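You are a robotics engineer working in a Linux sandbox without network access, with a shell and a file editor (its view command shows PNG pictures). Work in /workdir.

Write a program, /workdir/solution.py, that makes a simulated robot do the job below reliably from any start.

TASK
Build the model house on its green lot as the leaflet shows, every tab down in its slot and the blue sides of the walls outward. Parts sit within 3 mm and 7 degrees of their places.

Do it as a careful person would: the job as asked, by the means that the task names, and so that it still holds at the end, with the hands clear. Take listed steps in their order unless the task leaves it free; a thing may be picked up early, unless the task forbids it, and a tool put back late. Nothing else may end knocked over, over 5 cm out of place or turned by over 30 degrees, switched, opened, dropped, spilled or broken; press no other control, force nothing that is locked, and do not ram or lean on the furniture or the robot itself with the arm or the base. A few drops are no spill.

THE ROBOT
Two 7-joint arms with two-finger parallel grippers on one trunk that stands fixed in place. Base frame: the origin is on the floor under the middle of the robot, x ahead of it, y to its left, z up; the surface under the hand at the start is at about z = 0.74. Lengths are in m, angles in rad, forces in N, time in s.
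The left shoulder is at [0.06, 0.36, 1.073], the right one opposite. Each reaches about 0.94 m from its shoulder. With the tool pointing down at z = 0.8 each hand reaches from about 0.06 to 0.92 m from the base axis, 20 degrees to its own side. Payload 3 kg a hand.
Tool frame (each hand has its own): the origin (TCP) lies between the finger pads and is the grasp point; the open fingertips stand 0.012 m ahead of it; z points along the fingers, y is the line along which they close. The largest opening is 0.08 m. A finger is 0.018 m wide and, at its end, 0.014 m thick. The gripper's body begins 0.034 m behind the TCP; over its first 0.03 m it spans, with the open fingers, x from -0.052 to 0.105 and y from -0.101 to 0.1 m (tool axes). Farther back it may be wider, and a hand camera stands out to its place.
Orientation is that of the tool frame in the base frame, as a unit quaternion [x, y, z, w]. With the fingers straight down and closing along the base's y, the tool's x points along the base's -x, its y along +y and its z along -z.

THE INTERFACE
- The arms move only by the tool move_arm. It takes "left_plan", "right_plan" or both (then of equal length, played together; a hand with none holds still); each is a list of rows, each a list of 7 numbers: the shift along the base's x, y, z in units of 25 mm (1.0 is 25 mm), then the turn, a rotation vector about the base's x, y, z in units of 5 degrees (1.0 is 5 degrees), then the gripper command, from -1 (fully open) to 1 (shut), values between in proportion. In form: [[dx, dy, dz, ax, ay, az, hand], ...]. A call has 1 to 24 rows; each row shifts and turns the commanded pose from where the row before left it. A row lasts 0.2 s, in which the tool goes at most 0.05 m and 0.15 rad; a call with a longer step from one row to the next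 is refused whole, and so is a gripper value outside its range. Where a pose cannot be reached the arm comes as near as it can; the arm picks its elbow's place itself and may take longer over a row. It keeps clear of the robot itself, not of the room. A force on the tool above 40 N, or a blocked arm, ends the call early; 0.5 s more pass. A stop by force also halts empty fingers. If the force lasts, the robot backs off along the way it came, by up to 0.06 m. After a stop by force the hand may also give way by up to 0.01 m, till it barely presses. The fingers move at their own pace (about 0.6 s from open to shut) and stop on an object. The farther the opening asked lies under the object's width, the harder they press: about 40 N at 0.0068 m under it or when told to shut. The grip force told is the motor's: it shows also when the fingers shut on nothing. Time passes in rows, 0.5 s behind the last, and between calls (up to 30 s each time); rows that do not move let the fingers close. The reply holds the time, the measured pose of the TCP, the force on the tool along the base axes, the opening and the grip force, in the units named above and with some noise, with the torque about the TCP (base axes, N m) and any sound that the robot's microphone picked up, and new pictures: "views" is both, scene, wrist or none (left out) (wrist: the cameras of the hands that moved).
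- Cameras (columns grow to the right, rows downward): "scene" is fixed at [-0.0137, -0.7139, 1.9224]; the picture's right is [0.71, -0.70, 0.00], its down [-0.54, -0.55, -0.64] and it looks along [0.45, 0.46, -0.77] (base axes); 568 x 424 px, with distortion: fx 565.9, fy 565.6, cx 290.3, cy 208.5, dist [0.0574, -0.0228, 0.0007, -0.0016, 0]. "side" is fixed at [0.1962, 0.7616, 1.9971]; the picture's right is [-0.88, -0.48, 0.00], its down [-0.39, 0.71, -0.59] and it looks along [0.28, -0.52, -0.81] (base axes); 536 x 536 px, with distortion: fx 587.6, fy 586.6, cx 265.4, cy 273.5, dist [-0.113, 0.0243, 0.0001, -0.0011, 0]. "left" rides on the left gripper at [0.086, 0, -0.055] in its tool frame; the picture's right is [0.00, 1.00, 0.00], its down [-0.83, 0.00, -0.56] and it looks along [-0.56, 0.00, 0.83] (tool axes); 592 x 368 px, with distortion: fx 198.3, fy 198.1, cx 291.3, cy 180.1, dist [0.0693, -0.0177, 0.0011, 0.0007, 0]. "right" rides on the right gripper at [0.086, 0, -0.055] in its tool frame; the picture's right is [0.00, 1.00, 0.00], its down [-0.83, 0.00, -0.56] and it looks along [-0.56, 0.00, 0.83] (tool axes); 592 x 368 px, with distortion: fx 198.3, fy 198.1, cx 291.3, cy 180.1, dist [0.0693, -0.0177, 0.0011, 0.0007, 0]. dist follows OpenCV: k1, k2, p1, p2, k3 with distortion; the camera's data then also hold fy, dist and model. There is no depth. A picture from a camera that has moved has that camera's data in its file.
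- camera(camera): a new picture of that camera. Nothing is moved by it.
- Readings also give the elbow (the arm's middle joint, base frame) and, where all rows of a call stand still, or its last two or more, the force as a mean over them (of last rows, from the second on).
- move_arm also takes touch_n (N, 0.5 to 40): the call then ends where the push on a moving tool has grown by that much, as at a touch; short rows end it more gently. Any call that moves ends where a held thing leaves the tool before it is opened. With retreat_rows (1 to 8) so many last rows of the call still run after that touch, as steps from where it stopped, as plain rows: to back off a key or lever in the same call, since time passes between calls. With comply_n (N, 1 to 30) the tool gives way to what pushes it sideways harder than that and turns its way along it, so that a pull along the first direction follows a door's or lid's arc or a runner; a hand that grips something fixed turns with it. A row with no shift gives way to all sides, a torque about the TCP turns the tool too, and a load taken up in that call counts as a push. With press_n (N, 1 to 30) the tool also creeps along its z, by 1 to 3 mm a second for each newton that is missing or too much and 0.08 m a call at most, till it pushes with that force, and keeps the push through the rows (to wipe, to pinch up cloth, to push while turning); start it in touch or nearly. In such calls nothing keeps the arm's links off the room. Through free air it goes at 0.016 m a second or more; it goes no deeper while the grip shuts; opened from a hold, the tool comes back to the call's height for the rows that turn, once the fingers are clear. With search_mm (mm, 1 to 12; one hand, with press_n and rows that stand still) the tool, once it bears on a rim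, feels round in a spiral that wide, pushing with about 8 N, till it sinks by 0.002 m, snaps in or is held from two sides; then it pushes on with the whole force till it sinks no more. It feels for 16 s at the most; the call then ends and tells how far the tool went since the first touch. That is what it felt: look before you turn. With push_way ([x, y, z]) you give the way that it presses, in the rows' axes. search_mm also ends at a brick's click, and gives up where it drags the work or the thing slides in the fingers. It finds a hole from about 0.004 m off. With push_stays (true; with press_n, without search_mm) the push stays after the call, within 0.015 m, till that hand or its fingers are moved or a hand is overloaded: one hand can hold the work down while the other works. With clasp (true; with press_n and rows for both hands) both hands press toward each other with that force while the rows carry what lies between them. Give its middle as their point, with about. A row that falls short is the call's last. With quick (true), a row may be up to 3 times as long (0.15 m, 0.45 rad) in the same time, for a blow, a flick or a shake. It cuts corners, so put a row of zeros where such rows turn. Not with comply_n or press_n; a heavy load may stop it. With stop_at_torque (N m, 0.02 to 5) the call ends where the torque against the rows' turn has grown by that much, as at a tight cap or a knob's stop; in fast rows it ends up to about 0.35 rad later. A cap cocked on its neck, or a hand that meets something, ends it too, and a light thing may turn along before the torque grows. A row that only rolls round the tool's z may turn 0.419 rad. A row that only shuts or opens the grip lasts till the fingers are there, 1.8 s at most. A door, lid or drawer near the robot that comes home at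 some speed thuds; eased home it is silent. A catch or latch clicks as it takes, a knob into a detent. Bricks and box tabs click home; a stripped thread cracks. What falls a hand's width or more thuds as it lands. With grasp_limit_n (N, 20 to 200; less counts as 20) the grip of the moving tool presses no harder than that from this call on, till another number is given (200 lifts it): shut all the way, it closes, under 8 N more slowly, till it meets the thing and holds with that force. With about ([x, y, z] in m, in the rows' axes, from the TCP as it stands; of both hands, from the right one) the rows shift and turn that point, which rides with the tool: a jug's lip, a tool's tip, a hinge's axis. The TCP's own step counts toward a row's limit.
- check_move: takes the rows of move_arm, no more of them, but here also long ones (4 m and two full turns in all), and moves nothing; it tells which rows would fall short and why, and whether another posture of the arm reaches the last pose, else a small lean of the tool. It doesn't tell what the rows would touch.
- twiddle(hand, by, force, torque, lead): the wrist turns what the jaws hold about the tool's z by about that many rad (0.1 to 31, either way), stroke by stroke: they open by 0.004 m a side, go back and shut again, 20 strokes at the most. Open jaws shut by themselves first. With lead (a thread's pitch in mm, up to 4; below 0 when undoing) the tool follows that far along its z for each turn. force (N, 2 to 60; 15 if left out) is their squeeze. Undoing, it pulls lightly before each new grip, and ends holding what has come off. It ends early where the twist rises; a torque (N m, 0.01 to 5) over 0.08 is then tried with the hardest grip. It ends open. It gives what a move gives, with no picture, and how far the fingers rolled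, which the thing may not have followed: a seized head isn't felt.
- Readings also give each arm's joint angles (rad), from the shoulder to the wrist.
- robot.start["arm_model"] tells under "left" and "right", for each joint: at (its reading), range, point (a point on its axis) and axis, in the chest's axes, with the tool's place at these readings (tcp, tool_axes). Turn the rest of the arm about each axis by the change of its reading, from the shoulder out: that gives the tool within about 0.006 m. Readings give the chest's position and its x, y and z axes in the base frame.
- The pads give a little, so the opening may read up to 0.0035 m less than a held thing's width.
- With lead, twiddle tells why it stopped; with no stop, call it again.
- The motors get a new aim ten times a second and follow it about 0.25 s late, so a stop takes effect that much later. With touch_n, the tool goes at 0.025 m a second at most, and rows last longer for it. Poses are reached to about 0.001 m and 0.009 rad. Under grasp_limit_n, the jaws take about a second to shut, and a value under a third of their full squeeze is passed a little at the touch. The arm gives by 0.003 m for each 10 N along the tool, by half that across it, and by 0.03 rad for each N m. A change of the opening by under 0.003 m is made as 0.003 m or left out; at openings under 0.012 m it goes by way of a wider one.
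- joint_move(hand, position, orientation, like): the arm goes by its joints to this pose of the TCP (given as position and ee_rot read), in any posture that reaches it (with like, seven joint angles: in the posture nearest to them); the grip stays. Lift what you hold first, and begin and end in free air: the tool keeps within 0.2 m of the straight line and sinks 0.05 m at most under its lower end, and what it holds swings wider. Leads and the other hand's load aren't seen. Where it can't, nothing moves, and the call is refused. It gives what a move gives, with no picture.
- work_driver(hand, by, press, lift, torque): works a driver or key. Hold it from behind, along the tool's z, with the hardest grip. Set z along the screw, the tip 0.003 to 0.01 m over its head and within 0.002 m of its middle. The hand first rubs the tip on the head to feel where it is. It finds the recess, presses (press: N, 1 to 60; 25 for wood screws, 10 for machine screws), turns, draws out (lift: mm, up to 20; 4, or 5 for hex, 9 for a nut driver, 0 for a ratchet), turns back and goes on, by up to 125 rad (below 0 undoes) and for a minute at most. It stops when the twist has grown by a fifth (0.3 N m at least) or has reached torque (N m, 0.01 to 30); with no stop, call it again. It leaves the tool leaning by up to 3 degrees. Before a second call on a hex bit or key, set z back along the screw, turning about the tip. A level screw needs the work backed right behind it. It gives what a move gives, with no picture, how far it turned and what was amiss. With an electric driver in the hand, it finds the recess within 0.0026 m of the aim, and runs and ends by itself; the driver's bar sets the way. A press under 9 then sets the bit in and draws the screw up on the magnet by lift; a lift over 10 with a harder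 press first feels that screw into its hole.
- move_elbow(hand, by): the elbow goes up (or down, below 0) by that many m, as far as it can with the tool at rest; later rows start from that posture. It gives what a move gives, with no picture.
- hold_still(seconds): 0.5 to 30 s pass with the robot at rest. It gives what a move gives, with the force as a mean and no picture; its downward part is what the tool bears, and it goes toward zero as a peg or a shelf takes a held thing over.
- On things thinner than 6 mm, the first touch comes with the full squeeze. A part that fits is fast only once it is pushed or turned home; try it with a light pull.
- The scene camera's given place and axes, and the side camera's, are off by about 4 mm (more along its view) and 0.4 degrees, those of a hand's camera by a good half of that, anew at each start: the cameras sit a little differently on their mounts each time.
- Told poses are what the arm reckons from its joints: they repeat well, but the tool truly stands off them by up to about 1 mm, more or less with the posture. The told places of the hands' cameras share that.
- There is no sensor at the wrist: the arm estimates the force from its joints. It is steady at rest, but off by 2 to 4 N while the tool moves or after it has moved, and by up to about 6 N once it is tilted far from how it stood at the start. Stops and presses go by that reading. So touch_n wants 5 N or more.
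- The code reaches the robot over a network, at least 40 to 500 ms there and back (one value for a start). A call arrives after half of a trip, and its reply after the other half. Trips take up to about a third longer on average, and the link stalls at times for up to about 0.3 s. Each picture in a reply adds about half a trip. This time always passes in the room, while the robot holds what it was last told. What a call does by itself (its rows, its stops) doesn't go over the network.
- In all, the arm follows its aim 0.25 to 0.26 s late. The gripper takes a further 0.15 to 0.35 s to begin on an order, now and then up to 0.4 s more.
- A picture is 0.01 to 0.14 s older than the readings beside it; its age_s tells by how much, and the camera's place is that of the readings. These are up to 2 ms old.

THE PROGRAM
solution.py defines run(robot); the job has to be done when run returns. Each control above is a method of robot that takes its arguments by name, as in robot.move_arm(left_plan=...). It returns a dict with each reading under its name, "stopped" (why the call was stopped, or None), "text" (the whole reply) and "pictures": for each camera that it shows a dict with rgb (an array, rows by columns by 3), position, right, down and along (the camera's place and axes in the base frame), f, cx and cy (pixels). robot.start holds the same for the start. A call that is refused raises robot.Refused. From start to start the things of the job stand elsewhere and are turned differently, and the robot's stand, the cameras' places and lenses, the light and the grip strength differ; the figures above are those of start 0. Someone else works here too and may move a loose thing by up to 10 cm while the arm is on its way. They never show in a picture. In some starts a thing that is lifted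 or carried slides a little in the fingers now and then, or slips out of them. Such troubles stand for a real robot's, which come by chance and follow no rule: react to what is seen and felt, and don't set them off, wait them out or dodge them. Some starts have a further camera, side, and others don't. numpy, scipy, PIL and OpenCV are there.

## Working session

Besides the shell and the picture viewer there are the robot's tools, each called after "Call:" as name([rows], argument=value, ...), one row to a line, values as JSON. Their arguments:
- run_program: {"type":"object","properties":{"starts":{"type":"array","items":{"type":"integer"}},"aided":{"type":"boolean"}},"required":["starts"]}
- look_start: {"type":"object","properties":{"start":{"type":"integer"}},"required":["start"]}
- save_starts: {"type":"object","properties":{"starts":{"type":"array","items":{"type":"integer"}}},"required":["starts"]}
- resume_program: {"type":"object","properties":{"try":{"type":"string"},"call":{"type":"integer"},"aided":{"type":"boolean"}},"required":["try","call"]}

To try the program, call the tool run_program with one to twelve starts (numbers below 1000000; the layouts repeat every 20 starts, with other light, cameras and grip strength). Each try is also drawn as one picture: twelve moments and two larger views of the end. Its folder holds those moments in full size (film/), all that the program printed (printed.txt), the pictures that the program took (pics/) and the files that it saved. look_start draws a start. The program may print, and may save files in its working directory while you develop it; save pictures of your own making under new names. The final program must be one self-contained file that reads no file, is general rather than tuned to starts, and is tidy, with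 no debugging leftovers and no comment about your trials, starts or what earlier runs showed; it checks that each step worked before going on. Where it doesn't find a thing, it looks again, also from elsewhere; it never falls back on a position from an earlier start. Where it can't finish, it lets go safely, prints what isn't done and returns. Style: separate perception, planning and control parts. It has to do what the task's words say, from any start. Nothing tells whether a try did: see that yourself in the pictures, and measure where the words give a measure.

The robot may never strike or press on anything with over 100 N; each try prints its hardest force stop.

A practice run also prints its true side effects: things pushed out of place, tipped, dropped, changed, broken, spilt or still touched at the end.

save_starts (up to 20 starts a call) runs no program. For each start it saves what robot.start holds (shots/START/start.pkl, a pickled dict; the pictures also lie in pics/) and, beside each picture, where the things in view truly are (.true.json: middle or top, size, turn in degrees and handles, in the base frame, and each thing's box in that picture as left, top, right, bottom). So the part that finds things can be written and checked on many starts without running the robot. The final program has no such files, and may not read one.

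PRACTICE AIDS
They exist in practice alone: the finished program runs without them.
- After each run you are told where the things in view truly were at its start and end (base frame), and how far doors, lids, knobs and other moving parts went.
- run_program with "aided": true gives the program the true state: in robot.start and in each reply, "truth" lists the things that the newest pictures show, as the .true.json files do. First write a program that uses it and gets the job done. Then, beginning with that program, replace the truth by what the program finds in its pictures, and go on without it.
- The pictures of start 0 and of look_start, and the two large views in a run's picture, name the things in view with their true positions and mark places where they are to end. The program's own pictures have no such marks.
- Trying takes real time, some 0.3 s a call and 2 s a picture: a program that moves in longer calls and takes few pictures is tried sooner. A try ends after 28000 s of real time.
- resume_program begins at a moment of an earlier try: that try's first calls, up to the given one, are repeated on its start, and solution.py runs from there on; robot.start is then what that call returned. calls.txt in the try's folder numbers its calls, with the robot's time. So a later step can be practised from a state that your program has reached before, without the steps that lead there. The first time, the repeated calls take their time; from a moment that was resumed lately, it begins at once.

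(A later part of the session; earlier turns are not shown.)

```bash
cd /workdir; cat src/f_job.py
```

```text
# =============================================================================================
# The job
# =============================================================================================

SURVEY_SPOTS = [(0.36, 0.17), (0.6, 0.17), (0.6, 0.46), (0.36, 0.46)]
OVERSHOOT = 3 * MM
ATTEMPTS = 12


class Scout:
    """Gets the hands about, and keeps the world up to date with what their cameras see."""

    def __init__(self, rig, world):
        self.rig, self.world = rig, world

    def try_travel(self, hand, goal, opening=None, close=False):
        """Take a hand to a pose, if there is a clear way; `close` lets it come right up to the other hand."""
        things, other, table = self.world.known(hand.part), self.rig.other(hand).shape, self.world.table
        scene = Obstacles(things + other, table) if close else Obstacles(things, table, other)
        load = hand.part and Thing(hand.part.kind, inverse(hand.grasp))
        route = Router(hand.arm, load, scene, hand.tool, goal, (hand.width, opening or hand.width)).plan()
        if not route:
            return False
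        if opening and abs(opening - hand.opening) > 2 * MM:
            hand.follow(route[0], TRAVEL)
            hand.set_opening(opening)
            route = route[1:]
        hand.follow(sum(route, []), CARRY if load else TRAVEL)
        hand.raise_elbow()
        return True

    def travel(self, hand, goal, opening=None, close=False):
        if not self.try_travel(hand, goal, opening, close):
            raise Setback('the %s hand has no clear way' % hand.name)

    def park(self, hand):
        """Take an empty hand out of the way. Returns whether it is there."""
        if hand.is_at(hand.arm.parking, 0.03, 5 * DEG):
            return True
        if hand.part or not self.try_travel(hand, hand.arm.parking, close=True):
            return False
        hand.unwind()
        return True

    def go_alone(self, hand, goal, opening=None):
        """Take a hand to a pose, with the other one out of the way if it can be."""
        parked = self.park(self.rig.other(hand))
        if not self.try_travel(hand, goal, opening, close=not parked):
            self.park(hand)
            self.park(self.rig.other(hand))
            self.travel(hand, goal, opening, close=True)

    def picture(self, hand):
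        return self.rig.picture(hand, self.world)

    def look_at(self, points, distance, earlier, subject, hands=None):
        """A view of these points, from another side than the earlier views."""
        world, plans = self.world, []
        avoid = [unit(points.mean(0) - view.camera[:3, 3]) for view in earlier]
        for hand in hands or [hand for hand in self.rig.hands if not hand.part]:
            other = self.rig.other(hand)
            scene = Obstacles(world.known(), world.table, other.shape if other.part else other.arm.parked)
            plans.append(plan_view(hand.arm, hand.tool, points, distance, scene, Obstacles(world.known(subject)), avoid))
        plan = cheapest(plans, 2)
        if not plan:
            raise Setback('no camera can get a view')
        hand = self.rig.hand_of(plan.arm)
        self.go_alone(hand, plan.tool, WIDEST)
        return self.picture(hand)

    def look_round(self, thing, distance, hands=None, count=3):
        """Views of a thing from different sides."""
        views = []
        for _ in range(count):
            views.append(self.look_at(landmarks(thing.kind, thing.pose), distance, views, thing, hands))
        self.world.review(views)
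        return views

    def post_observer(self, worker, points, stops, avoid):
        """Bring the other hand to where it looks at these points across the worker's pads, clear of its next stops."""
        world, hand = self.world, self.rig.other(worker)
        working = worker.shape + [piece for stop in stops for piece in worker.arm.shape(stop, worker.width + 0.01)]
        plan = plan_view(hand.arm, hand.tool, points, 0.24, Obstacles(world.known(), world.table, working),
                         Obstacles(world.known(worker.part) + worker.shape), avoid, 30, 0.014, worker.tool[:3, 1])
        return [hand] if plan and self.try_travel(hand, plan.tool, WIDEST) else []

    def sweep_table(self, pitch, yaw):
        views = []
        for hand in self.rig.hands:
            if hand.part or hand.tool[2, 3] < self.world.table.height + 0.24 and not self.park(hand):
                raise Setback('the %s hand is not free to search' % hand.name)
            hand.set_opening(WIDEST)
        for x, y in SURVEY_SPOTS:
            self.rig.move_both([camera_tool((x, y * hand.arm.side, 1.1), yaw * hand.arm.side * DEG, pitch * DEG)
                                for hand in self.rig.hands])
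            views += [self.picture(hand) for hand in self.rig.hands]
        return views

    def survey(self):
        """Find everything, and calibrate both cameras on the lot."""
        world, views = self.world, self.sweep_table(28, 0)
        world.table.find_edges(views)
        world.stand.pose = find_stand(views, world.table)
        self.find_all([world.lot], views)
        world.calibrate(views)
        self.find_all([world.rack, world.strip], views)
        world.fill_rack()
        self.find_all(sorted((part for part in world.parts if part.kind not in RACK_ORDER),
                             key=lambda part: -part.kind.skin.area), views)
        world.calibrate(views + [view for hand in self.rig.hands for view in self.look_round(world.lot, 0.22, [hand])])

    def find_all(self, things, views):
        spots = [self.world.find(thing, views)[1] for thing in things]
        for thing, spot in zip(things, spots):
            if thing.pose is None and not (spot is not None and self.examine(thing, spot, 0.24, 0.15)):
                self.hunt(thing, views)

    def examine(self, thing, spot, distance, radius):
        """Look at a spot from several sides till the thing is found there. Returns the views, or None."""
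        views = []
        for count in (2, 3, 5):
            points = spot + 0.03 * sphere_points(20) if thing.pose is None else landmarks(thing.kind, thing.pose)
            while len(views) < count:
                views.append(self.look_at(points, distance, views, thing))
            self.world.review(views, thing)
            sure, likeliest = self.world.find(thing, views, (spot, radius))
            if sure and (np.linalg.norm(likeliest - spot) < 0.04 and distance < 0.25 or count > 2):
                return views
            if likeliest is not None and (sure or count > 2):
                spot, distance = likeliest, 0.2
                if not sure:
                    self.world.forget(thing)
        return None

    def hunt(self, thing, views=None):
        """Search the whole table for a thing, and look closer at the likeliest place."""
        for pitch, yaw in ((28, 0), (42, 35), (15, -35)):
            self.world.forget(thing)
            if not views:
                views = self.sweep_table(pitch, yaw)
                self.world.review(views)
            likeliest = self.world.find(thing, views)[1]
            if likeliest is not None and (views := self.examine(thing, likeliest, 0.24, 0.15)):
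                return views
            views = None
        self.world.forget(thing)
        raise Impasse('the %s is not to be found' % thing.kind.name)

    def locate(self, thing, distance=0.2, radius=0.15):
        """Make sure where a thing is. Returns the views that show it."""
        return thing.pose is not None and self.examine(thing, thing.middle, distance, radius) or self.hunt(thing)


class Builder:
    """Works through the leaflet, looking before each move and checking after it."""

    def __init__(self, robot):
        self.rig, self.world = Rig(robot), World()
        self.scout, self.arms = Scout(self.rig, self.world), [hand.arm for hand in self.rig.hands]
        self.steps = dict(zip(self.world.parts, LEAFLET_STEPS))
        self.failed_grasps = {part: [] for part in self.steps}
        self.failed_sights = {part: [] for part in self.steps}
        self.placed, self.flawed = [], set()

    def build(self):
        self.persist(self.scout.survey)
        for part in self.steps:
            if part.kind is ROOF:
                self.mend()
            self.persist(self.install, part)
            self.placed.append(part)
        self.mend()

    def mend(self):
        """Look the house over, and see again to every part that does not sit right and can still be got at."""
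        self.flawed.clear()
        for part in self.persist(self.inspect):
            if self.persist(lambda: self.check(part, self.scout.look_round(part, 0.2))):
                continue
            if any(burden in self.placed for burden in burdens(self.world, part)):
                self.flawed.add(part)
            else:
                self.placed.remove(part)
                self.persist(self.install, part)
                self.placed.append(part)

    def persist(self, action, *arguments):
        """Try an action again and again, putting things straight after each setback."""
        setback = None
        for _ in range(ATTEMPTS):
            try:
                if setback:
                    self.recover(setback)
                return action(*arguments)
            except Setback as latest:
                setback = latest
                print('setback:', setback)
        raise Impasse(setback)

    def recover(self, setback):
        """Open fingers that hold nothing, and look for what was dropped or lost."""
        for hand in self.rig.hands:
            if not hand.part and hand.opening == 0:
                hand.let_go(min(hand.width + 12 * MM, WIDEST))
        if isinstance(setback, Dropped):
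            part = setback.part
            part.pose = Relief(self.world.known(part), self.world.table).rest(part.kind, part.pose[None])[0]
            self.scout.locate(part, 0.3, 0.3)
        if isinstance(setback, Lost) and not self.scout.examine(setback.thing, setback.thing.middle, 0.25, 0.15):
            self.free_hands()
            self.scout.hunt(setback.thing)

    def free_hands(self):
        for hand in self.rig.hands:
            if hand.part:
                self.put_down(hand.part)

    def seat(self, part):
        return self.world.lot.pose @ self.steps[part][1]

    def destination(self, part):
        return seat_on_lot(self.world, part, self.steps[part])

    def transfer(self, part, destination):
        return Transfer(self.world, self.arms, part, destination, self.failed_grasps[part])

    def is_seated(self, part, slack=1.0):
        off = misfit(part, self.seat(part))
        return off.aside < 1.8 * MM * slack and off.rise < 1.4 * MM * slack and off.turned < 3.5 * DEG * slack

    def is_started(self, part, rise=6.5 * MM):
        off = misfit(part, self.seat(part))
        return off.aside < 2.8 * MM and off.rise < rise and off.turned < 12 * DEG

    def inspect(self):
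        """The placed parts that a look round the house does not show seated."""
        views, doubtful = self.scout.look_round(self.world.lot, 0.25), []
        for part in self.placed:
            fit = self.world.fit_in_slot(part, nearest_twin(part.kind, self.seat(part), part.pose), views)
            if fit.covered > 500 and not (fit.good and self.is_seated(part, 1.3)):
                doubtful.append(part)
            part.pose = nearest_twin(part.kind, self.seat(part), part.pose)
        return doubtful

    def install(self, part):
        """Bring one part to its seat, from whatever state it is in."""
        if not self.rig.holder(part):
            self.free_hands()
            views = self.scout.locate(part)
            if self.is_started(part) and self.check(part, views):
                return
            self.fetch(part)
        place = self.arrange(part, self.destination(part))
        if not place:
            self.put_down(part, staging_ground(self.transfer(part, self.destination(part))))
            raise Setback('the %s has to be taken anew' % part.kind.name)
        watchers = self.insert(self.rig.holder(part), place)
        if not self.check(part, [self.scout.picture(hand) for hand in watchers]):
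            raise Setback('the %s is not seen to be seated' % part.kind.name)

    def check(self, part, views):
        """Whether the part is seated; one that has only started into its slot is pressed home first."""
        for force in (12, 24, None):
            believed = part.pose
            if not self.world.fit_in_slot(part, nearest_twin(part.kind, self.seat(part), believed), views).good:
                part.pose = believed
                return False
            if self.is_seated(part, 1.0 if force else 1.5):
                part.pose = nearest_twin(part.kind, self.seat(part), part.pose)
                return True
            if force and self.is_started(part) and self.press(part, force):
                views = self.scout.look_round(part, 0.2, count=2)
        return False

    def press(self, part, force):
        """Push a part down with the fingertips. Returns whether there was room to do so."""
        plan = plan_press(self.world, self.arms, part)
        if plan:
            hand, rise = self.rig.hand_of(plan.arm), max(misfit(part, self.seat(part)).rise, 0)
            self.scout.go_alone(hand, backed(plan.tool, 0.02), 1 * MM)
            hand.feel((backed(plan.tool, 4 * MM), GUARDED), (backed(plan.tool, -rise - 9 * MM), CREEP), touch=force)
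            hand.follow([[backed(plan.tool, BACK_OFF)]], CAREFUL)
            part.pose = nearest_twin(part.kind, self.seat(part), part.pose)
        return bool(plan)

    def fetch(self, part):
        """Pick a part up, after clearing away whatever lies on it or bars the way to it."""
        world = self.world
        for burden in burdens(world, part):
            if burden not in self.placed and self.set_aside(burden):
                self.scout.locate(part)
        transfer = self.transfer(part, self.destination(part))
        pick = transfer.pick()
        if not pick and (staging := staging_ground(transfer)):
            pick = self.transfer(part, staging).pick()
        if not pick:
            self.make_room(transfer)
            raise Setback('there was no room to take the ' + part.kind.name)
        self.pick_up(part, pick)

    def make_room(self, transfer):
        """Take away a loose part that lies close beside the wanted one, or else push that one into the open."""
        part = transfer.part
        gaps = {other: gap(part.kind.body, part.pose, other.kind.body, other.pose, 0.12)
                for other in self.world.known(part, *self.placed) if other in self.world.parts}
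        nearest = min(gaps, key=gaps.get, default=None)
        slotted = any(part in self.world.riders(base) for base in self.world.bases)
        shove = not slotted and transfer.shove()
        if shove:
            self.shove(part, shove)
        elif nearest and gaps[nearest] < 0.12:
            self.set_aside(nearest)

    def shove(self, part, plan):
        hand = self.rig.hand_of(plan.arm)
        self.scout.go_alone(hand, backed(plan.tool, BACK_OFF), 1 * MM)
        if not self.world.confirm(part, self.scout.picture(hand)):
            raise Setback('the %s is not seen where it was' % part.kind.name)
        if not hand.feel((backed(plan.tool, 5 * MM), GUARDED), (plan.tool, CREEP)):
            hand.feel((shift(plan.stroke) @ plan.tool, GUARDED))
            part.pose = shift((hand.tool - plan.tool)[:2, 3], 0) @ part.pose
        hand.follow([[backed(hand.tool, BACK_OFF)]], CAREFUL)

    def set_aside(self, part):
        """Get a loose part out of the way. Returns whether that could be done."""
        self.scout.locate(part)
        transfer = self.transfer(part, free_ground(self.world, part, 60))
        pick = transfer.pick()
        if pick:
            self.pick_up(part, pick)
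            self.put_down(part)
        elif shove := transfer.shove():
            self.shove(part, shove)
        else:
            return False
        self.scout.locate(part)
        return True

    def pick_up(self, part, pick):
        hand = self.rig.hand_of(pick.arm)
        self.scout.go_alone(hand, backed(part.pose @ pick.grasp, BACK_OFF), pick.opening)
        if not self.world.confirm(part, self.scout.picture(hand)):
            self.failed_grasps[part].append(pick.grasp)
            raise Setback('the %s is not seen where it was' % part.kind.name)
        self.close_in(hand, part, pick)
        taken_at = hand.tool
        if hand.feel((shift(0, 0, 14 * MM) @ taken_at, GUARDED), touch=2 * TOUCH):
            hand.feel((taken_at, CREEP))
            hand.let_go(pick.opening)
            self.failed_grasps[part].append(pick.grasp)
            raise Setback('the %s does not come free' % part.kind.name)

    def close_in(self, hand, part, plan):
        tool = part.pose @ plan.grasp
        self.failed_grasps[part].append(plan.grasp)
        touched = hand.feel((backed(tool, 0.03), CAREFUL), (backed(tool, 6 * MM), GUARDED)) or hand.feel((tool, CREEP))
        if touched and distance_between(hand.tool, tool) > 2.5 * MM:
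            hand.follow([[backed(tool, BACK_OFF)]], CAREFUL)
            raise Setback('the fingers met something on their way to the ' + part.kind.name)
        hand.take(part, plan.grasp, plan.width)
        self.failed_grasps[part].pop()

    def arrange(self, part, destination):
        """How the held part gets to a destination, after a handover if it needs one; None if it cannot."""
        hand, transfer = self.rig.holder(part), self.transfer(part, destination)
        place = transfer.place(hand.arm, hand.grasp, hand.part_width)
        if not place and (passing := transfer.handover(hand.arm, hand.grasp, hand.part_width)):
            self.hand_over(hand, passing)
            hand = self.rig.holder(part)
            place = transfer.place(hand.arm, hand.grasp, hand.part_width)
        return place

    def hand_over(self, giver, passing):
        taker, part = self.rig.other(giver), giver.part
        self.scout.go_alone(giver, passing.giver_tool)
        self.scout.travel(taker, backed(part.pose @ passing.grasp, BACK_OFF), passing.opening, close=True)
        expected = part.pose
        self.world.fit_in_hand(part, giver.tool, [self.scout.picture(hand) for hand in (taker, giver)])
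        giver.grasp = inverse(part.pose) @ giver.tool
        moved = difference(part.pose @ passing.grasp, expected @ passing.grasp)
        if np.linalg.norm(moved[:3]) > 5 * MM or np.linalg.norm(moved[3:]) > 6 * DEG:
            raise Setback('the %s has shifted in the fingers' % part.kind.name)
        self.close_in(taker, part, passing)
        giver.let_go(passing.release)
        self.scout.park(giver)

    def put_down(self, part, destination=None):
        """Lay the held part on the table, if it can be at the given destination."""
        place = destination and self.arrange(part, destination) or self.arrange(part, free_ground(self.world, part, 400))
        if not place:
            raise Setback('there is nowhere to put the %s down' % part.kind.name)
        hand = self.rig.holder(part)
        tool = place.seat @ hand.grasp
        self.scout.go_alone(hand, shift(0, 0, 0.025) @ tool)
        hand.feel((shift(0, 0, 8 * MM) @ tool, GUARDED), (shift(0, 0, -0.5 * MM) @ tool, CREEP))
        hand.let_go(place.opening)

    def insert(self, hand, place):
        """Put the held part into its slot and let go. Returns the hands whose cameras see it."""
        part, failed_sights = hand.part, self.failed_sights[hand.part]
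        approach = Approach(self.world, part, place.seat, self.destination(part).side)
        self.scout.go_alone(hand, approach.hover @ hand.grasp)
        seated = approach.at(0) @ hand.grasp
        points = np.vstack([landmarks(part.kind, at)[::2] for at in (part.pose, approach.at(0))])
        watchers = [hand, *self.scout.post_observer(hand, points, [seated, backed(seated, BACK_OFF)], failed_sights)]
        for attempt in range(3):
            if not self.line_up(watchers, approach, place):
                break
            self.lower(hand, approach, groping=attempt > 0)
            felt_home, seen = approach.offset[2] < 1.5 * MM, self.sight(watchers)[0].good
            if (seen or felt_home and attempt > 0) and self.is_started(part, (6.3 if felt_home else 4.8) * MM):
                hand.let_go(place.opening)
                return watchers
            hand.feel((shift(0, 0, approach.height - approach.offset[2]) @ hand.tool, GUARDED), touch=3 * TOUCH)
        failed_sights.append(unit(points.mean(0) - (watchers[-1].tool @ CAMERA_ON_TOOL)[:3, 3]))
        if len(failed_sights) % 2 == 0:
            self.failed_grasps[part].append(hand.grasp)
            self.put_down(part)
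        raise Setback('the %s does not go in as it is held' % part.kind.name)

    def line_up(self, watchers, approach, place):
        """Bring the held part over its slot as the cameras see them both. Returns whether they make it out."""
        hand, part = watchers[0], approach.part
        for _ in range(3):
            fit, lot_seen = self.sight(watchers)
            if not fit.good and not fit.plausible:
                return False
            if not lot_seen:
                raise Lost(self.world.lot)
            hover = approach.at(approach.height, 1) @ hand.grasp
            if not hand.is_at(hover, 15 * MM, 10 * DEG) or not self.transfer(part, self.destination(part)).placing(
                    hand.arm, place.index, hand.grasp, hand.part_width, LEEWAY):
                raise Setback('the %s or the lot has shifted' % part.kind.name)
            if hand.is_at(hover, 4 * MM, 2 * DEG):
                break
            hand.feel((hover, GUARDED))
        return True

    def lower(self, hand, approach, groping):
        """Gently down to the slot and, if the part goes in, firmly home."""
        entry = approach.part.kind.entry

        def tool(rise, aside=0):
            return approach.at(rise, aside) @ hand.grasp

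        stops = [tool(approach.height, 1), tool(entry + 6 * MM, 1), tool(entry + 6 * MM)]
        touched = hand.feel(*[(stop, GUARDED) for stop in stops], (tool(entry + 2 * MM), CREEP))
        if touched and approach.offset[2] > entry + 3 * MM:
            return
        home = tool(-0.5 * MM if approach.leaning else -OVERSHOOT)
        hand.feel((home, CREEP), touch=2 * TOUCH)
        if approach.offset[2] > TAB_DEPTH - 1.5 * MM and groping:
            hand.grope(-approach.seat[:3, 2], 10, 3 * MM)
        elif 1.2 * MM < approach.offset[2] < TAB_DEPTH - 1.5 * MM and not approach.leaning:
            hand.feel((home, CREEP), touch=3.5 * TOUCH)
        hand.ease()

    def sight(self, watchers):
        """Measure how the part is held and where the lot is. Returns the part's fit, and whether the lot is seen."""
        hand, world, lot = watchers[0], self.world, self.world.lot
        views = [self.scout.picture(watcher) for watcher in watchers]
        world.review(views, hand.part)
        fit, believed = world.fit_in_hand(hand.part, hand.tool, views), hand.part.pose
        lot_fit = world.fit_with_lot(hand.part, held_freedom(hand.tool), views)[1]
        if not lot_fit.good and world.find(lot, views, (lot.middle, 0.15), margin=1.5)[0]:
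            hand.part.pose = believed
            lot_fit = world.fit_with_lot(hand.part, held_freedom(hand.tool), views)[1]
        if not fit.good:
            hand.part.pose = believed
        hand.grasp = inverse(hand.part.pose) @ hand.tool
        return fit, lot_fit.good or lot_fit.plausible

    def withdraw(self):
        """Lay down whatever is still held, and take both hands away."""
        self.free_hands()
        hands = sorted(self.rig.hands, key=lambda hand: -hand.tool[2, 3])
        if not all([self.scout.park(hand) for hand in hands]) and not all([self.scout.park(hand) for hand in hands]):
            raise Setback('the hands have no clear way back')

    def release(self):
        """The last resort: lower what is held straight down onto whatever is there, and let go."""
        for hand in self.rig.hands:
            if hand.part:
                drop = lowest(hand.part.kind, hand.part.pose) - self.world.table.height
                hand.feel((shift(0, 0, -drop) @ hand.tool, GUARDED))
                hand.let_go(min(hand.width + 12 * MM, WIDEST))


def run(robot):
    builder = Builder(robot)
    for stage in (builder.build, lambda: builder.persist(builder.withdraw), builder.release):
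        try:
            stage()
        except (Impasse, Setback) as reason:
            print('stopped:', reason)
    missing = [part.kind.name for part in builder.steps if part not in builder.placed or part in builder.flawed]
    print('not done: ' + ', '.join(missing) if missing else 'the house is built')
```

```bash
cd /workdir; cat src/e_control.py; cat dev/build.sh; cat dev/hooks.py
```

```text
# =============================================================================================
# Control
# =============================================================================================

# Strides and swings per row of 0.2 s.
TRAVEL, CARRY, CAREFUL, GUARDED, CREEP = (0.045, 0.14), (0.022, 0.1), (0.008, 0.05), (0.0025, 0.02), (0.001, 0.01)
TOUCH = 7.0
ROWS_PER_CALL = 24


class Dropped(Setback):
    def __init__(self, part):
        super().__init__('the %s slipped out of the fingers' % part.kind.name)
        self.part = part


class Lost(Setback):
    def __init__(self, thing):
        super().__init__('the %s is not seen where it was' % thing.kind.name)
        self.thing = thing


def paced(start, legs):
    """One pose per row along legs of (poses, pace); the tool comes to rest at the end of each."""
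    rows = []
    for poses, (stride, swing) in legs:
        path = [rows[-1] if rows else start, *poses]
        spans = [max(distance_between(a, b) / stride, angle_between(a, b) / swing, 1e-9) for a, b in zip(path, path[1:])]
        marks = np.r_[0, np.cumsum(spans)]
        for mark in np.linspace(0, marks[-1], int(np.ceil(marks[-1])) + 1)[1:]:
            k = min(np.searchsorted(marks, mark), len(spans))
            rows.append(nudge(path[k - 1], difference(path[k], path[k - 1]) * (mark - marks[k - 1]) / spans[k - 1]))
        rows.append(path[-1])
    return rows


class Hand:
    """One arm and its gripper: moves them, and keeps track of what they hold."""

    def __init__(self, rig, name):
        self.rig, self.name, self.arm, self.eye = rig, name, Arm(name, rig.robot.start), Eye()
        self.opening = WIDEST
        self.aim = self.part = self.grasp = self.part_width = self.held_width = None

    def read(self, what):
        return np.array(self.rig.reading['%s_%s' % (self.name, what)])

    @property
    def tool(self):
        return pose(Rotation.from_quat(self.read('ee_rot')).as_matrix(), self.read('position'))

    @property
    def origin(self):
        """The pose from which the next rows count: the last aim, and a share of the error made in reaching it."""
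        if self.aim is None or not self.is_at(self.aim, 6 * MM, 3 * DEG):
            return self.tool
        return nudge(self.aim, 0.4 * difference(self.tool, self.aim))

    @property
    def width(self):
        return float(self.read('gripper_width'))

    @property
    def shape(self):
        return self.arm.shape(self.tool, self.width, self.read('joint angles'))

    @property
    def slouch(self):
        """How far the elbow has strayed from the top of its circle."""
        return np.linalg.norm(self.read('elbow') - self.arm.links(self.tool[:3, 3], self.tool[:3, 2]).elbow)

    def is_at(self, goal, distance, angle):
        return distance_between(self.tool, goal) < distance and angle_between(self.tool, goal) < angle

    def rows(self, poses):
        """The rows that lead from the first of these poses through the others."""
        steps = [difference(b, a) / np.repeat([25 * MM, 5 * DEG], 3) for a, b in zip(poses, poses[1:])]
        return [[*step.tolist(), 1 - float(self.opening) / 0.04] for step in steps]

    def track_load(self):
        """Carry the held part's pose along, and notice when it is gone."""
        if self.part:
            self.part.pose = self.tool @ inverse(self.grasp)
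            slipped = '(%s hand): the held thing left' % self.name in (self.rig.reading['stopped'] or '')
            if slipped or self.width < 0.45 * self.held_width:
                part, self.part = self.part, None
                raise Dropped(part)

    def follow(self, legs, pace):
        """Go through free air, and check that the hand got there."""
        if not legs:
            return
        goal = legs[-1][-1]
        stopped = self.rig.play({self: paced(self.origin, [(leg, pace) for leg in legs])})
        if not stopped and not self.is_at(goal, 3 * MM, 2 * DEG) and self.is_at(goal, 12 * MM, 5 * DEG):
            self.aim = None
            stopped = self.rig.play({self: paced(self.tool, [([goal], CAREFUL)])})
        if stopped or not self.is_at(goal, 5 * MM, 3 * DEG):
            raise Setback('the %s hand did not get where it was sent' % self.name)

    def feel(self, *stages, touch=TOUCH):
        """Go to each (pose, pace) in turn, stopping at a touch. Returns whether something was touched."""
        return bool(self.rig.play({self: paced(self.origin, [([goal], pace) for goal, pace in stages])}, touch_n=touch))

    def ease(self):
        """Stop pushing against whatever holds the tool back."""
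        if self.aim is not None and not self.is_at(self.aim, 1.2 * MM, 2 * DEG):
            self.rig.play({self: [self.tool] * 2})

    def grope(self, way, force, breadth):
        """Push along a way while feeling round for the hole."""
        self.rig.play({self: [self.origin] * 2}, press_n=force, search_mm=breadth / MM, push_way=way.tolist())
        self.aim = None

    def raise_elbow(self):
        if self.slouch > 0.07:
            self.rig.call('move_elbow', hand=self.name, by=0.2)

    def unwind(self):
        """Take up the plain posture again, if the joints have wandered from it; the hand must be in free air."""
        tool = self.tool
        plain = self.arm.plain_posture(tool)
        if self.slouch > 0.07 or abs(self.read('joint angles')[0] - plain[0]) > 0.9:
            self.rig.call('joint_move', hand=self.name, position=tool[:3, 3].tolist(),
                          orientation=Rotation.from_matrix(tool[:3, :3]).as_quat().tolist(), like=plain.tolist())

    def set_opening(self, opening):
        if abs(opening - self.opening) > 2 * MM:
            self.opening = opening
            self.rig.play({self: [self.origin]})

    def take(self, part, grasp, width):
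        """Close on a part, and check by the opening that it is between the fingers."""
        self.set_opening(0)
        if not max(width - 5 * MM, 1 * MM) < self.width < width + 4 * MM:
            raise Setback('the fingers did not close on the ' + part.kind.name)
        self.part, self.grasp, self.part_width, self.held_width = part, grasp, width, self.width

    def let_go(self, opening):
        """Open, and draw back along the fingers."""
        self.part = None
        self.set_opening(opening)
        self.rig.play({self: paced(self.origin, [([backed(self.tool, 12 * MM)], (0.005, 0.05)),
                                                 ([backed(self.tool, BACK_OFF)], CARRY)])})


class Rig:
    """The robot: its two hands and its latest readings."""

    def __init__(self, robot):
        self.robot, self.reading = robot, robot.start
        self.hands = [Hand(self, name) for name in ('left', 'right')]

    def other(self, hand):
        return self.hands[hand is self.hands[0]]

    def holder(self, part):
        return next((hand for hand in self.hands if hand.part is part), None)

    def hand_of(self, arm):
        return next(hand for hand in self.hands if hand.arm is arm)

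    def call(self, control, **arguments):
        try:
            self.reading = getattr(self.robot, control)(**arguments)
        except self.robot.Refused as refusal:
            raise Setback(refusal) from None
        for hand in self.hands:
            hand.track_load()

    def play(self, paths, **guards):
        """Play one pose per row for each hand given. Returns why the robot stopped early, or None."""
        count = max(map(len, paths.values()))
        paths = {hand: [hand.origin, *path, *path[-1:] * (count - len(path))] for hand, path in paths.items()}
        for hand in paths:
            hand.aim = None
        for first in range(0, count, ROWS_PER_CALL):
            pieces = {hand: path[first:first + ROWS_PER_CALL + 1] for hand, path in paths.items()}
            if not all(hand.is_at(piece[0], 12 * MM, 5 * DEG) for hand, piece in pieces.items()):
                return 'fell short'
            self.call('move_arm', **{hand.name + '_plan': hand.rows(piece) for hand, piece in pieces.items()}, **guards)
            if self.reading['stopped']:
                return self.reading['stopped']
        for hand, path in paths.items():
            hand.aim = path[-1]
        return None

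    def move_both(self, goals):
        """Both empty hands at once, on straight lines high above the table."""
        if self.play({hand: paced(hand.origin, [(hand.arm.sweep(hand.tool, goal), TRAVEL)])
                      for hand, goal in zip(self.hands, goals)}):
            raise Setback('the hands were stopped on their way')

    def picture(self, hand, world):
        picture = self.robot.camera(camera=hand.name)['pictures'][hand.name]
        robot_parts = fingers(hand.tool, hand.width) + self.other(hand).shape
        return View(hand.eye, picture, robot_parts, world.known(), world.table)
#!/bin/bash
cd /workdir; cat src/[a-z]_*.py > dev/sol.py
[ "$1" = "final" ] && cp dev/sol.py solution.py
[ "$1" = "dev" ] && cat dev/sol.py dev/hooks.py > solution.py
exit 0


# ---- development hooks ----
import os as _os, time as _time, pickle as _pickle, traceback as _tb, functools as _ft
np.set_printoptions(precision=1, suppress=True, linewidth=200)
_S = SimpleNamespace(log=None, depth=0, n=0, t=0.0, builder=None, truth=None, rec=None, npic=0)
def _log(*a):
    if _S.log: print('%4d %5.0f %4.0f %s%s' % (_S.n, _S.t, _time.process_time(), ' ' * _S.depth, ' '.join(map(str, a))), file=_S.log, flush=True)
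def _mm(v): return np.round(np.asarray(v) * 1e3, 1)
def _six(d): return '%s %s' % (_mm(d[:3]), np.round(d[3:] / DEG, 1))
def _name(a):
    if isinstance(a, Thing): return a.kind.name
    if isinstance(a, Hand): return a.name
    if isinstance(a, float): return '%.3f' % a
    if isinstance(a, Exception): return repr(a)
    return ''
def _wrap(owner, name, after=None, before=None):
    f = getattr(owner, name) if not isinstance(owner, dict) else owner[name]
    @_ft.wraps(f)
    def g(*a, **k):
        pre = before(*a, **k) if before else None
        if not after: _log(name, *filter(None, map(_name, a)))
        _S.depth += 1
        try: r = f(*a, **k)
        finally: _S.depth -= 1
        if after:
            m = after(r, pre, *a, **k)
            if m: _log(name, m)
        return r
    if isinstance(owner, dict): owner[name] = g
    else: setattr(owner, name, g)
_TN = {'hall wall': 'notched hall wall', 'gable': 'gable wall', 'lot': 'model lot'}
def _err(th):
    if not _S.truth or th.pose is None: return ''
    key = th.kind.name.split()[0]
    c = [t for t in _S.truth if key in t['name']]
    if not c: return ''
    t = min(c, key=lambda t: np.linalg.norm(th.middle - t['centre']))
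    return 'ERR%s' % _mm(th.middle - t['centre'])
def _fit(f): return 'c%.1f e%.2f n%.0f %s' % (f.colour, f.edges, f.covered, 'ok' if f.good else 'BAD')
def _off(part):
    b = _S.builder
    if part not in b.steps or b.world.lot.pose is None: return ''
    s = nearest_twin(part.kind, b.seat(part), part.pose); d = difference(inverse(s) @ part.pose, np.eye(4))
    return 'seat ' + _six(d) if np.linalg.norm(d[:3]) < .1 else ''
def _tilt(T): return 'tilt%.0f' % (np.arccos(np.clip(-T[2, 2], -1, 1)) / DEG)
for _n in ('install', 'recover', 'press', 'set_aside', 'pick_up', 'hand_over', 'put_down', 'insert', 'withdraw', 'mend', 'lower'):
    if hasattr(Builder, _n): _wrap(Builder, _n)
for _n in ('survey', 'hunt', 'locate', 'sweep_table'): _wrap(Scout, _n)
_wrap(globals(), 'search', lambda r, p, kind, views, *a, **k: '%s v%d %s' % (kind.name, len(views), r and '%s at %s z%s %s' % (_fit(r[1]), _mm(r[0].middle).round(), np.round(r[0].pose[:3, 2] * 100), _err(r[0]))))
_wrap(World, 'absent', lambda r, p, *a: r and str([t.kind.name for t in r]))
_wrap(World, 'calibrate', lambda r, p, w, views: ' | '.join(_six(difference(h.eye.mount, np.eye(4))) for h in _S.builder.rig.hands) + ' table %.1f %s' % (w.table.height * 1e3, _err(w.lot)))
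_J = []
_wrap(globals(), 'judge', lambda r, p, *a: _J.__setitem__(slice(None), [r]))
_wrap(World, 'confirm', lambda r, p, w, part, *a: '%s %s %s %s' % (r, _fit(_J[0]), _six(difference(part.pose, p)), _err(part)), lambda w, part, *a: part.pose)
_wrap(World, 'fit_in_hand', lambda r, p, w, part, tool, *a, **k: '%s in tool %s %s' % (_fit(r), _six(difference(inverse(tool) @ part.pose, inverse(tool) @ p)), _err(part)), lambda w, part, *a, **k: part.pose)
_wrap(World, 'fit_with_lot', lambda r, p, w, part, f, views: 'part %s lot %s dlot %s %s slack %s' % (_fit(r[0]), _fit(r[1]), _six(difference(w.lot.pose, p)), _off(part), [_six(difference(v.slack, np.eye(4))) for v in views[1:]]), lambda w, *a: w.lot.pose)
_wrap(Transfer, 'pick', lambda r, p, t: r and '%s %s g%s o%.0f' % (r.arm.name, _tilt(t.part.pose @ r.grasp), _mm(r.grasp[:3, 3]), r.opening * 1e3) or 'NONE')
_wrap(Transfer, 'place', lambda r, p, t, arm, g, w: r and '%s %s k%d c%.1f' % (arm.name, _tilt(r.seat @ g), r.index, r.cost) or 'NONE')
def _force(h): return np.array(h.rig.reading[h.name + '_force'])
_wrap(Hand, 'feel', lambda r, p, h, *st, **k: '%s %s left %s F%s w%.1f' % (h.name, 'TOUCH' if r else '-', _six(difference(h.tool, st[-1][0])), _force(h), h.width * 1e3))
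_wrap(Hand, 'grope', lambda r, p, h, *a: '%s F%s %s' % (_six(difference(h.tool, p)), _force(h), h.rig.reading['stopped']), lambda h, *a: h.tool)
_wrap(Hand, 'take', lambda r, p, h, *a: 'w%.1f F%s' % (h.width * 1e3, _force(h)))
def _noroute(r, p, R):
    if r: return
    _S.noroute = getattr(_S, 'noroute', 0) + 1
    if _S.noroute < 4 and 'null' not in _S.log.name:
        _pickle.dump((R.arm.name, *R.ends, *R.openings, R.load and (R.load.kind.name, R.load.pose), [(t.kind.name, t.pose) for t in R.scene.things], R.scene.berths, R.scene.floor), open(_S.log.name + '.route%d' % _S.noroute, 'wb'))
    return R.arm.name + ' NONE'
_wrap(Router, 'plan', _noroute)
_wrap(Router, 'winding', lambda r, p, R, tries: tries and '%s %s' % (R.arm.name, r and len(sum(r, []))))
_wrap(Transfer, 'shove', lambda r, p, t: r and '%s %s tips %.0f' % (r.arm.name, _mm(r.stroke), r.tool[2, 3] * 1e3 - 12) or 'NONE')
_wrap(Scout, 'post_observer', lambda r, p, s, w, pts, *a: r and 'd(tool) %s' % _mm((pts.mean(0) - (r[0].tool @ CAMERA_ON_TOOL)[:3, 3]) @ w.tool[:3, :3]).round() or 'NONE')
_wrap(Hand, 'raise_elbow', lambda r, p, h: p > .07 and '%s %.2f->%.2f' % (h.name, p, h.slouch), lambda h: h.slouch)
_wrap(Hand, 'unwind', lambda r, p, h: p[0] != _S.n and '%s %.2f->%.2f %s' % (h.name, p[1], h.slouch, h.read('joint angles')), lambda h: (_S.n, h.slouch))
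_wrap(Builder, 'inspect', lambda r, p, b: str([t.kind.name for t in r]))
_wrap(Table, 'find_edges', lambda r, p, t, v: '%s %s' % (_mm(t.low), _mm(t.high)))
_wrap(Builder, '__init__', lambda r, p, b, *a: setattr(_S, 'builder', b))
class _Robot:
    def __init__(s, robot):
        s.robot, s.start, s.Refused = robot, robot.start, robot.Refused
        s.keep('start', {}, robot.start)
    def keep(s, name, k, r):
        if r.get('truth'):
            _S.truth = r['truth']
        if _S.rec:
            q = dict(r); q.pop('text', None) if r.get('truth') else None
            q['pictures'] = {n: dict(p, rgb=cv2.imencode('.png', p['rgb'], [cv2.IMWRITE_PNG_COMPRESSION, 1])[1]) for n, p in (r.get('pictures') or {}).items() if name != 'start'}
            _pickle.dump((name, k, q), _S.rec); _S.rec.flush()
    def __getattr__(s, name):
        def call(**k):
            r = getattr(s.robot, name)(**k); _S.n += 1; _S.t = r.get('t', _S.t)
            s.keep(name, k, r)
            if r.get('stopped') and 'as much as was asked' not in r['stopped']: _log('STOPPED', r['stopped'][:150])
            for line in r.get('text', '').split('\n'):
                if 'sound' in line.lower() or 'heard' in line.lower(): _log('SOUND', line[:100])
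            return r
        return call
_run, _print = run, print
def _say(*a, **k):
    if 'file' not in k: _log('SAY', *a)
    _print(*a, **k)
print = _say
def run(robot, replay=None):
    _S.log = replay or open('log.txt', 'w'); _S.rec = None if replay else open('rec.pkl', 'wb')
    try: _run(_Robot(robot))
    except Exception: _log(_tb.format_exc()); _print(_tb.format_exc()[-600:])
    _print('calls', _S.n, 'sim', round(_S.t), 'cpu', round(_time.process_time()))
```

```bash
cd /workdir/dev; ls; cat par.sh; cat t31.py; cat t32.py; cat ed.py
```

```text
base.py
bench.py
build.sh
cal005.pkl
collect.py
cols.pkl
data.py
ed.py
fake.py
fixed0.pkl
fixed4.pkl
hooks.py
lotfit.py
ls.py
meas.py
mkworld.py
par.sh
replay.py
route.py
s7.py
see.py
sheet.py
sol.py
sol_old.py
state6.pkl
t1.py
t10.py
t11.py
t12.py
t13.py
t14.py
t15.py
t16.py
t17.py
t18.py
t19.py
t2.py
t20.py
t21.py
t22.py
t23.py
t24.py
t25.py
t26.py
t27.py
t28.py
t29.py
t3.py
t30.py
t31.py
t32.py
t4.py
t5.py
t6.py
t7.py
t8.py
t9.py
top.py
two.sh
util.py
world0.pkl
world1.pkl
world10.pkl
world11.pkl
world2.pkl
world3.pkl
world4.pkl
world5.pkl
world6.pkl
world7.pkl
world8.pkl
world9.pkl
#!/bin/bash
# par.sh script args... : splits args over 2 procs
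export OMP_NUM_THREADS=1 OPENBLAS_NUM_THREADS=1
s=$1; shift; a=("$@"); n=$(( (${#a[@]}+1)/2 ))
python $s ${a[@]:0:$n} > /tmp/a.txt 2>&1 & python $s ${a[@]:$n} > /tmp/b.txt 2>&1; wait; cat /tmp/a.txt /tmp/b.txt
from t30 import *
from collections import Counter
C=Counter()
def count(name):
    f=getattr(Transfer,name)
    def g(*a):
        t0=time.time(); r=f(*a); C[name+('+' if r else '-')]+=1; C[name+'_t']+=time.time()-t0; return r
    setattr(Transfer,name,g)
for n in('meeting','handover','can_pick','placing','openings'): count(n)
def case(k,n,seed):
    rng=np.random.default_rng(seed); w=world(rng.integers(12),k); p=w.parts[k]
    while True:
        T=turn(EZ,rng.uniform(0,7))@p.kind.rests[n]; T[:3,3]=[rng.uniform(.38,.7),rng.uniform(-.5,.5),w.table.height-lowest(p.kind,T)]; p.pose=T
        if Obstacles(w.known(p)).room([p],.05)>=.04: return w,p
if __name__=='__main__':
  for a in sys.argv[1:]:
    k,n,*seeds=map(int,a.split(':'))
    for seed in seeds:
        w,p=case(k,n,seed); C.clear(); t0=time.time(); t=Transfer(w,arms,p,seat_on_lot(w,p,LEAFLET_STEPS[k]),[]); d=t.direct(); r=d or t.by_handover()
        print(p.kind.name,n,seed,p.middle[:2].round(2),'D' if d else 'H' if r else 'NONE',r and round(r.cost,1),'%.0fs'%(time.time()-t0),' '.join('%s%.0f'%(a[:4]+a[-1],b) for a,b in sorted(C.items())),flush=True)
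from t31 import *
def meeting(self,giver,taker,relative,load,opening):
    turns = MEETING_TURNS[(MEETING_TURNS @ relative)[:, 2, 2] < 0.2]
    spots = np.array([(x, y, self.world.table.height + z) for x in (0.42, 0.52, 0.62) for y in (-0.24, -0.12, 0, 0.12, 0.24) for z in (0.13, 0.19, 0.27)])
    tools = np.repeat(turns[None], len(spots), 0); tools[..., :3, 3] = spots[:, None]
    below = self.relief.at(spots) - self.world.table.height
    costs = giver.strain(tools) + (8 * (spots[:, 2] - spots[:, 2].min()) + 10 * below)[:, None]
    live = np.isfinite(costs); costs[live] += taker.strain(tools[live] @ relative); R=Counter()
    for index in in_order(costs,60):
        tool, taking = tools[index], tools[index] @ relative; starts = backed(tool, BACK_OFF), backed(taking, BACK_OFF)
        if not np.isfinite(giver.strain(starts[0]) + taker.strain(starts[1])): R['strain']+=1; continue
        if self.scene.room([*giver.shape(tool, opening), *taker.shape(taking, opening)], 0.02) < 0.02: R['scene']+=1; continue
        for a,b in((tool, taking), (starts[0], taking), (tool, starts[1])):
            A,B=giver.shape(a,opening),taker.shape(b,opening)
            if not arms_clear(A,B):
                d,i,j=min((gap(A[i].kind.body,A[i].pose,B[j].kind.body,B[j].pose),i,j) for i in range(2,6) for j in range(2,6) if i+j>4); R['arms%d%d'%(i,j)]+=1; break
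        else: R['ok']+=1
    print(giver.name,(relative[:3,3]*1e3).round(),relative[:3,2].round(1),relative[:3,0].round(1),np.isfinite(costs).sum(),dict(R)); N.append(1)
    if len(N)%8==0: raise StopIteration
N=[]; Transfer.meeting=meeting
for k,n,seed in((1,3,2),(5,3,3)):
    w,p=case(k,n,seed); t=Transfer(w,arms,p,seat_on_lot(w,p,LEAFLET_STEPS[k]),[])
    try: t.by_handover()
    except RuntimeError: pass
def sub(f,a,b,n=1):
    f='/workdir/src/'+{'a':'a_geometry','b':'b_kit','c':'c_perception','d':'d_planning','e':'e_control','f':'f_job','h':'../dev/hooks'}[f]+'.py'
    s=open(f).read(); assert s.count(a)==n,(f,a[:60],s.count(a)); open(f,'w').write(s.replace(a,b))
def span(f,a,z,b):
    """replace from the start of a up to (not including) z"""
    f='/workdir/src/'+{'a':'a_geometry','b':'b_kit','c':'c_perception','d':'d_planning','e':'e_control','f':'f_job','h':'../dev/hooks'}[f]+'.py'
    s=open(f).read(); assert s.count(a)==1,(f,a,s.count(a)); i=s.index(a); j=s.index(z,i+1) if z else len(s); open(f,'w').write(s[:i]+b+s[j:])
```

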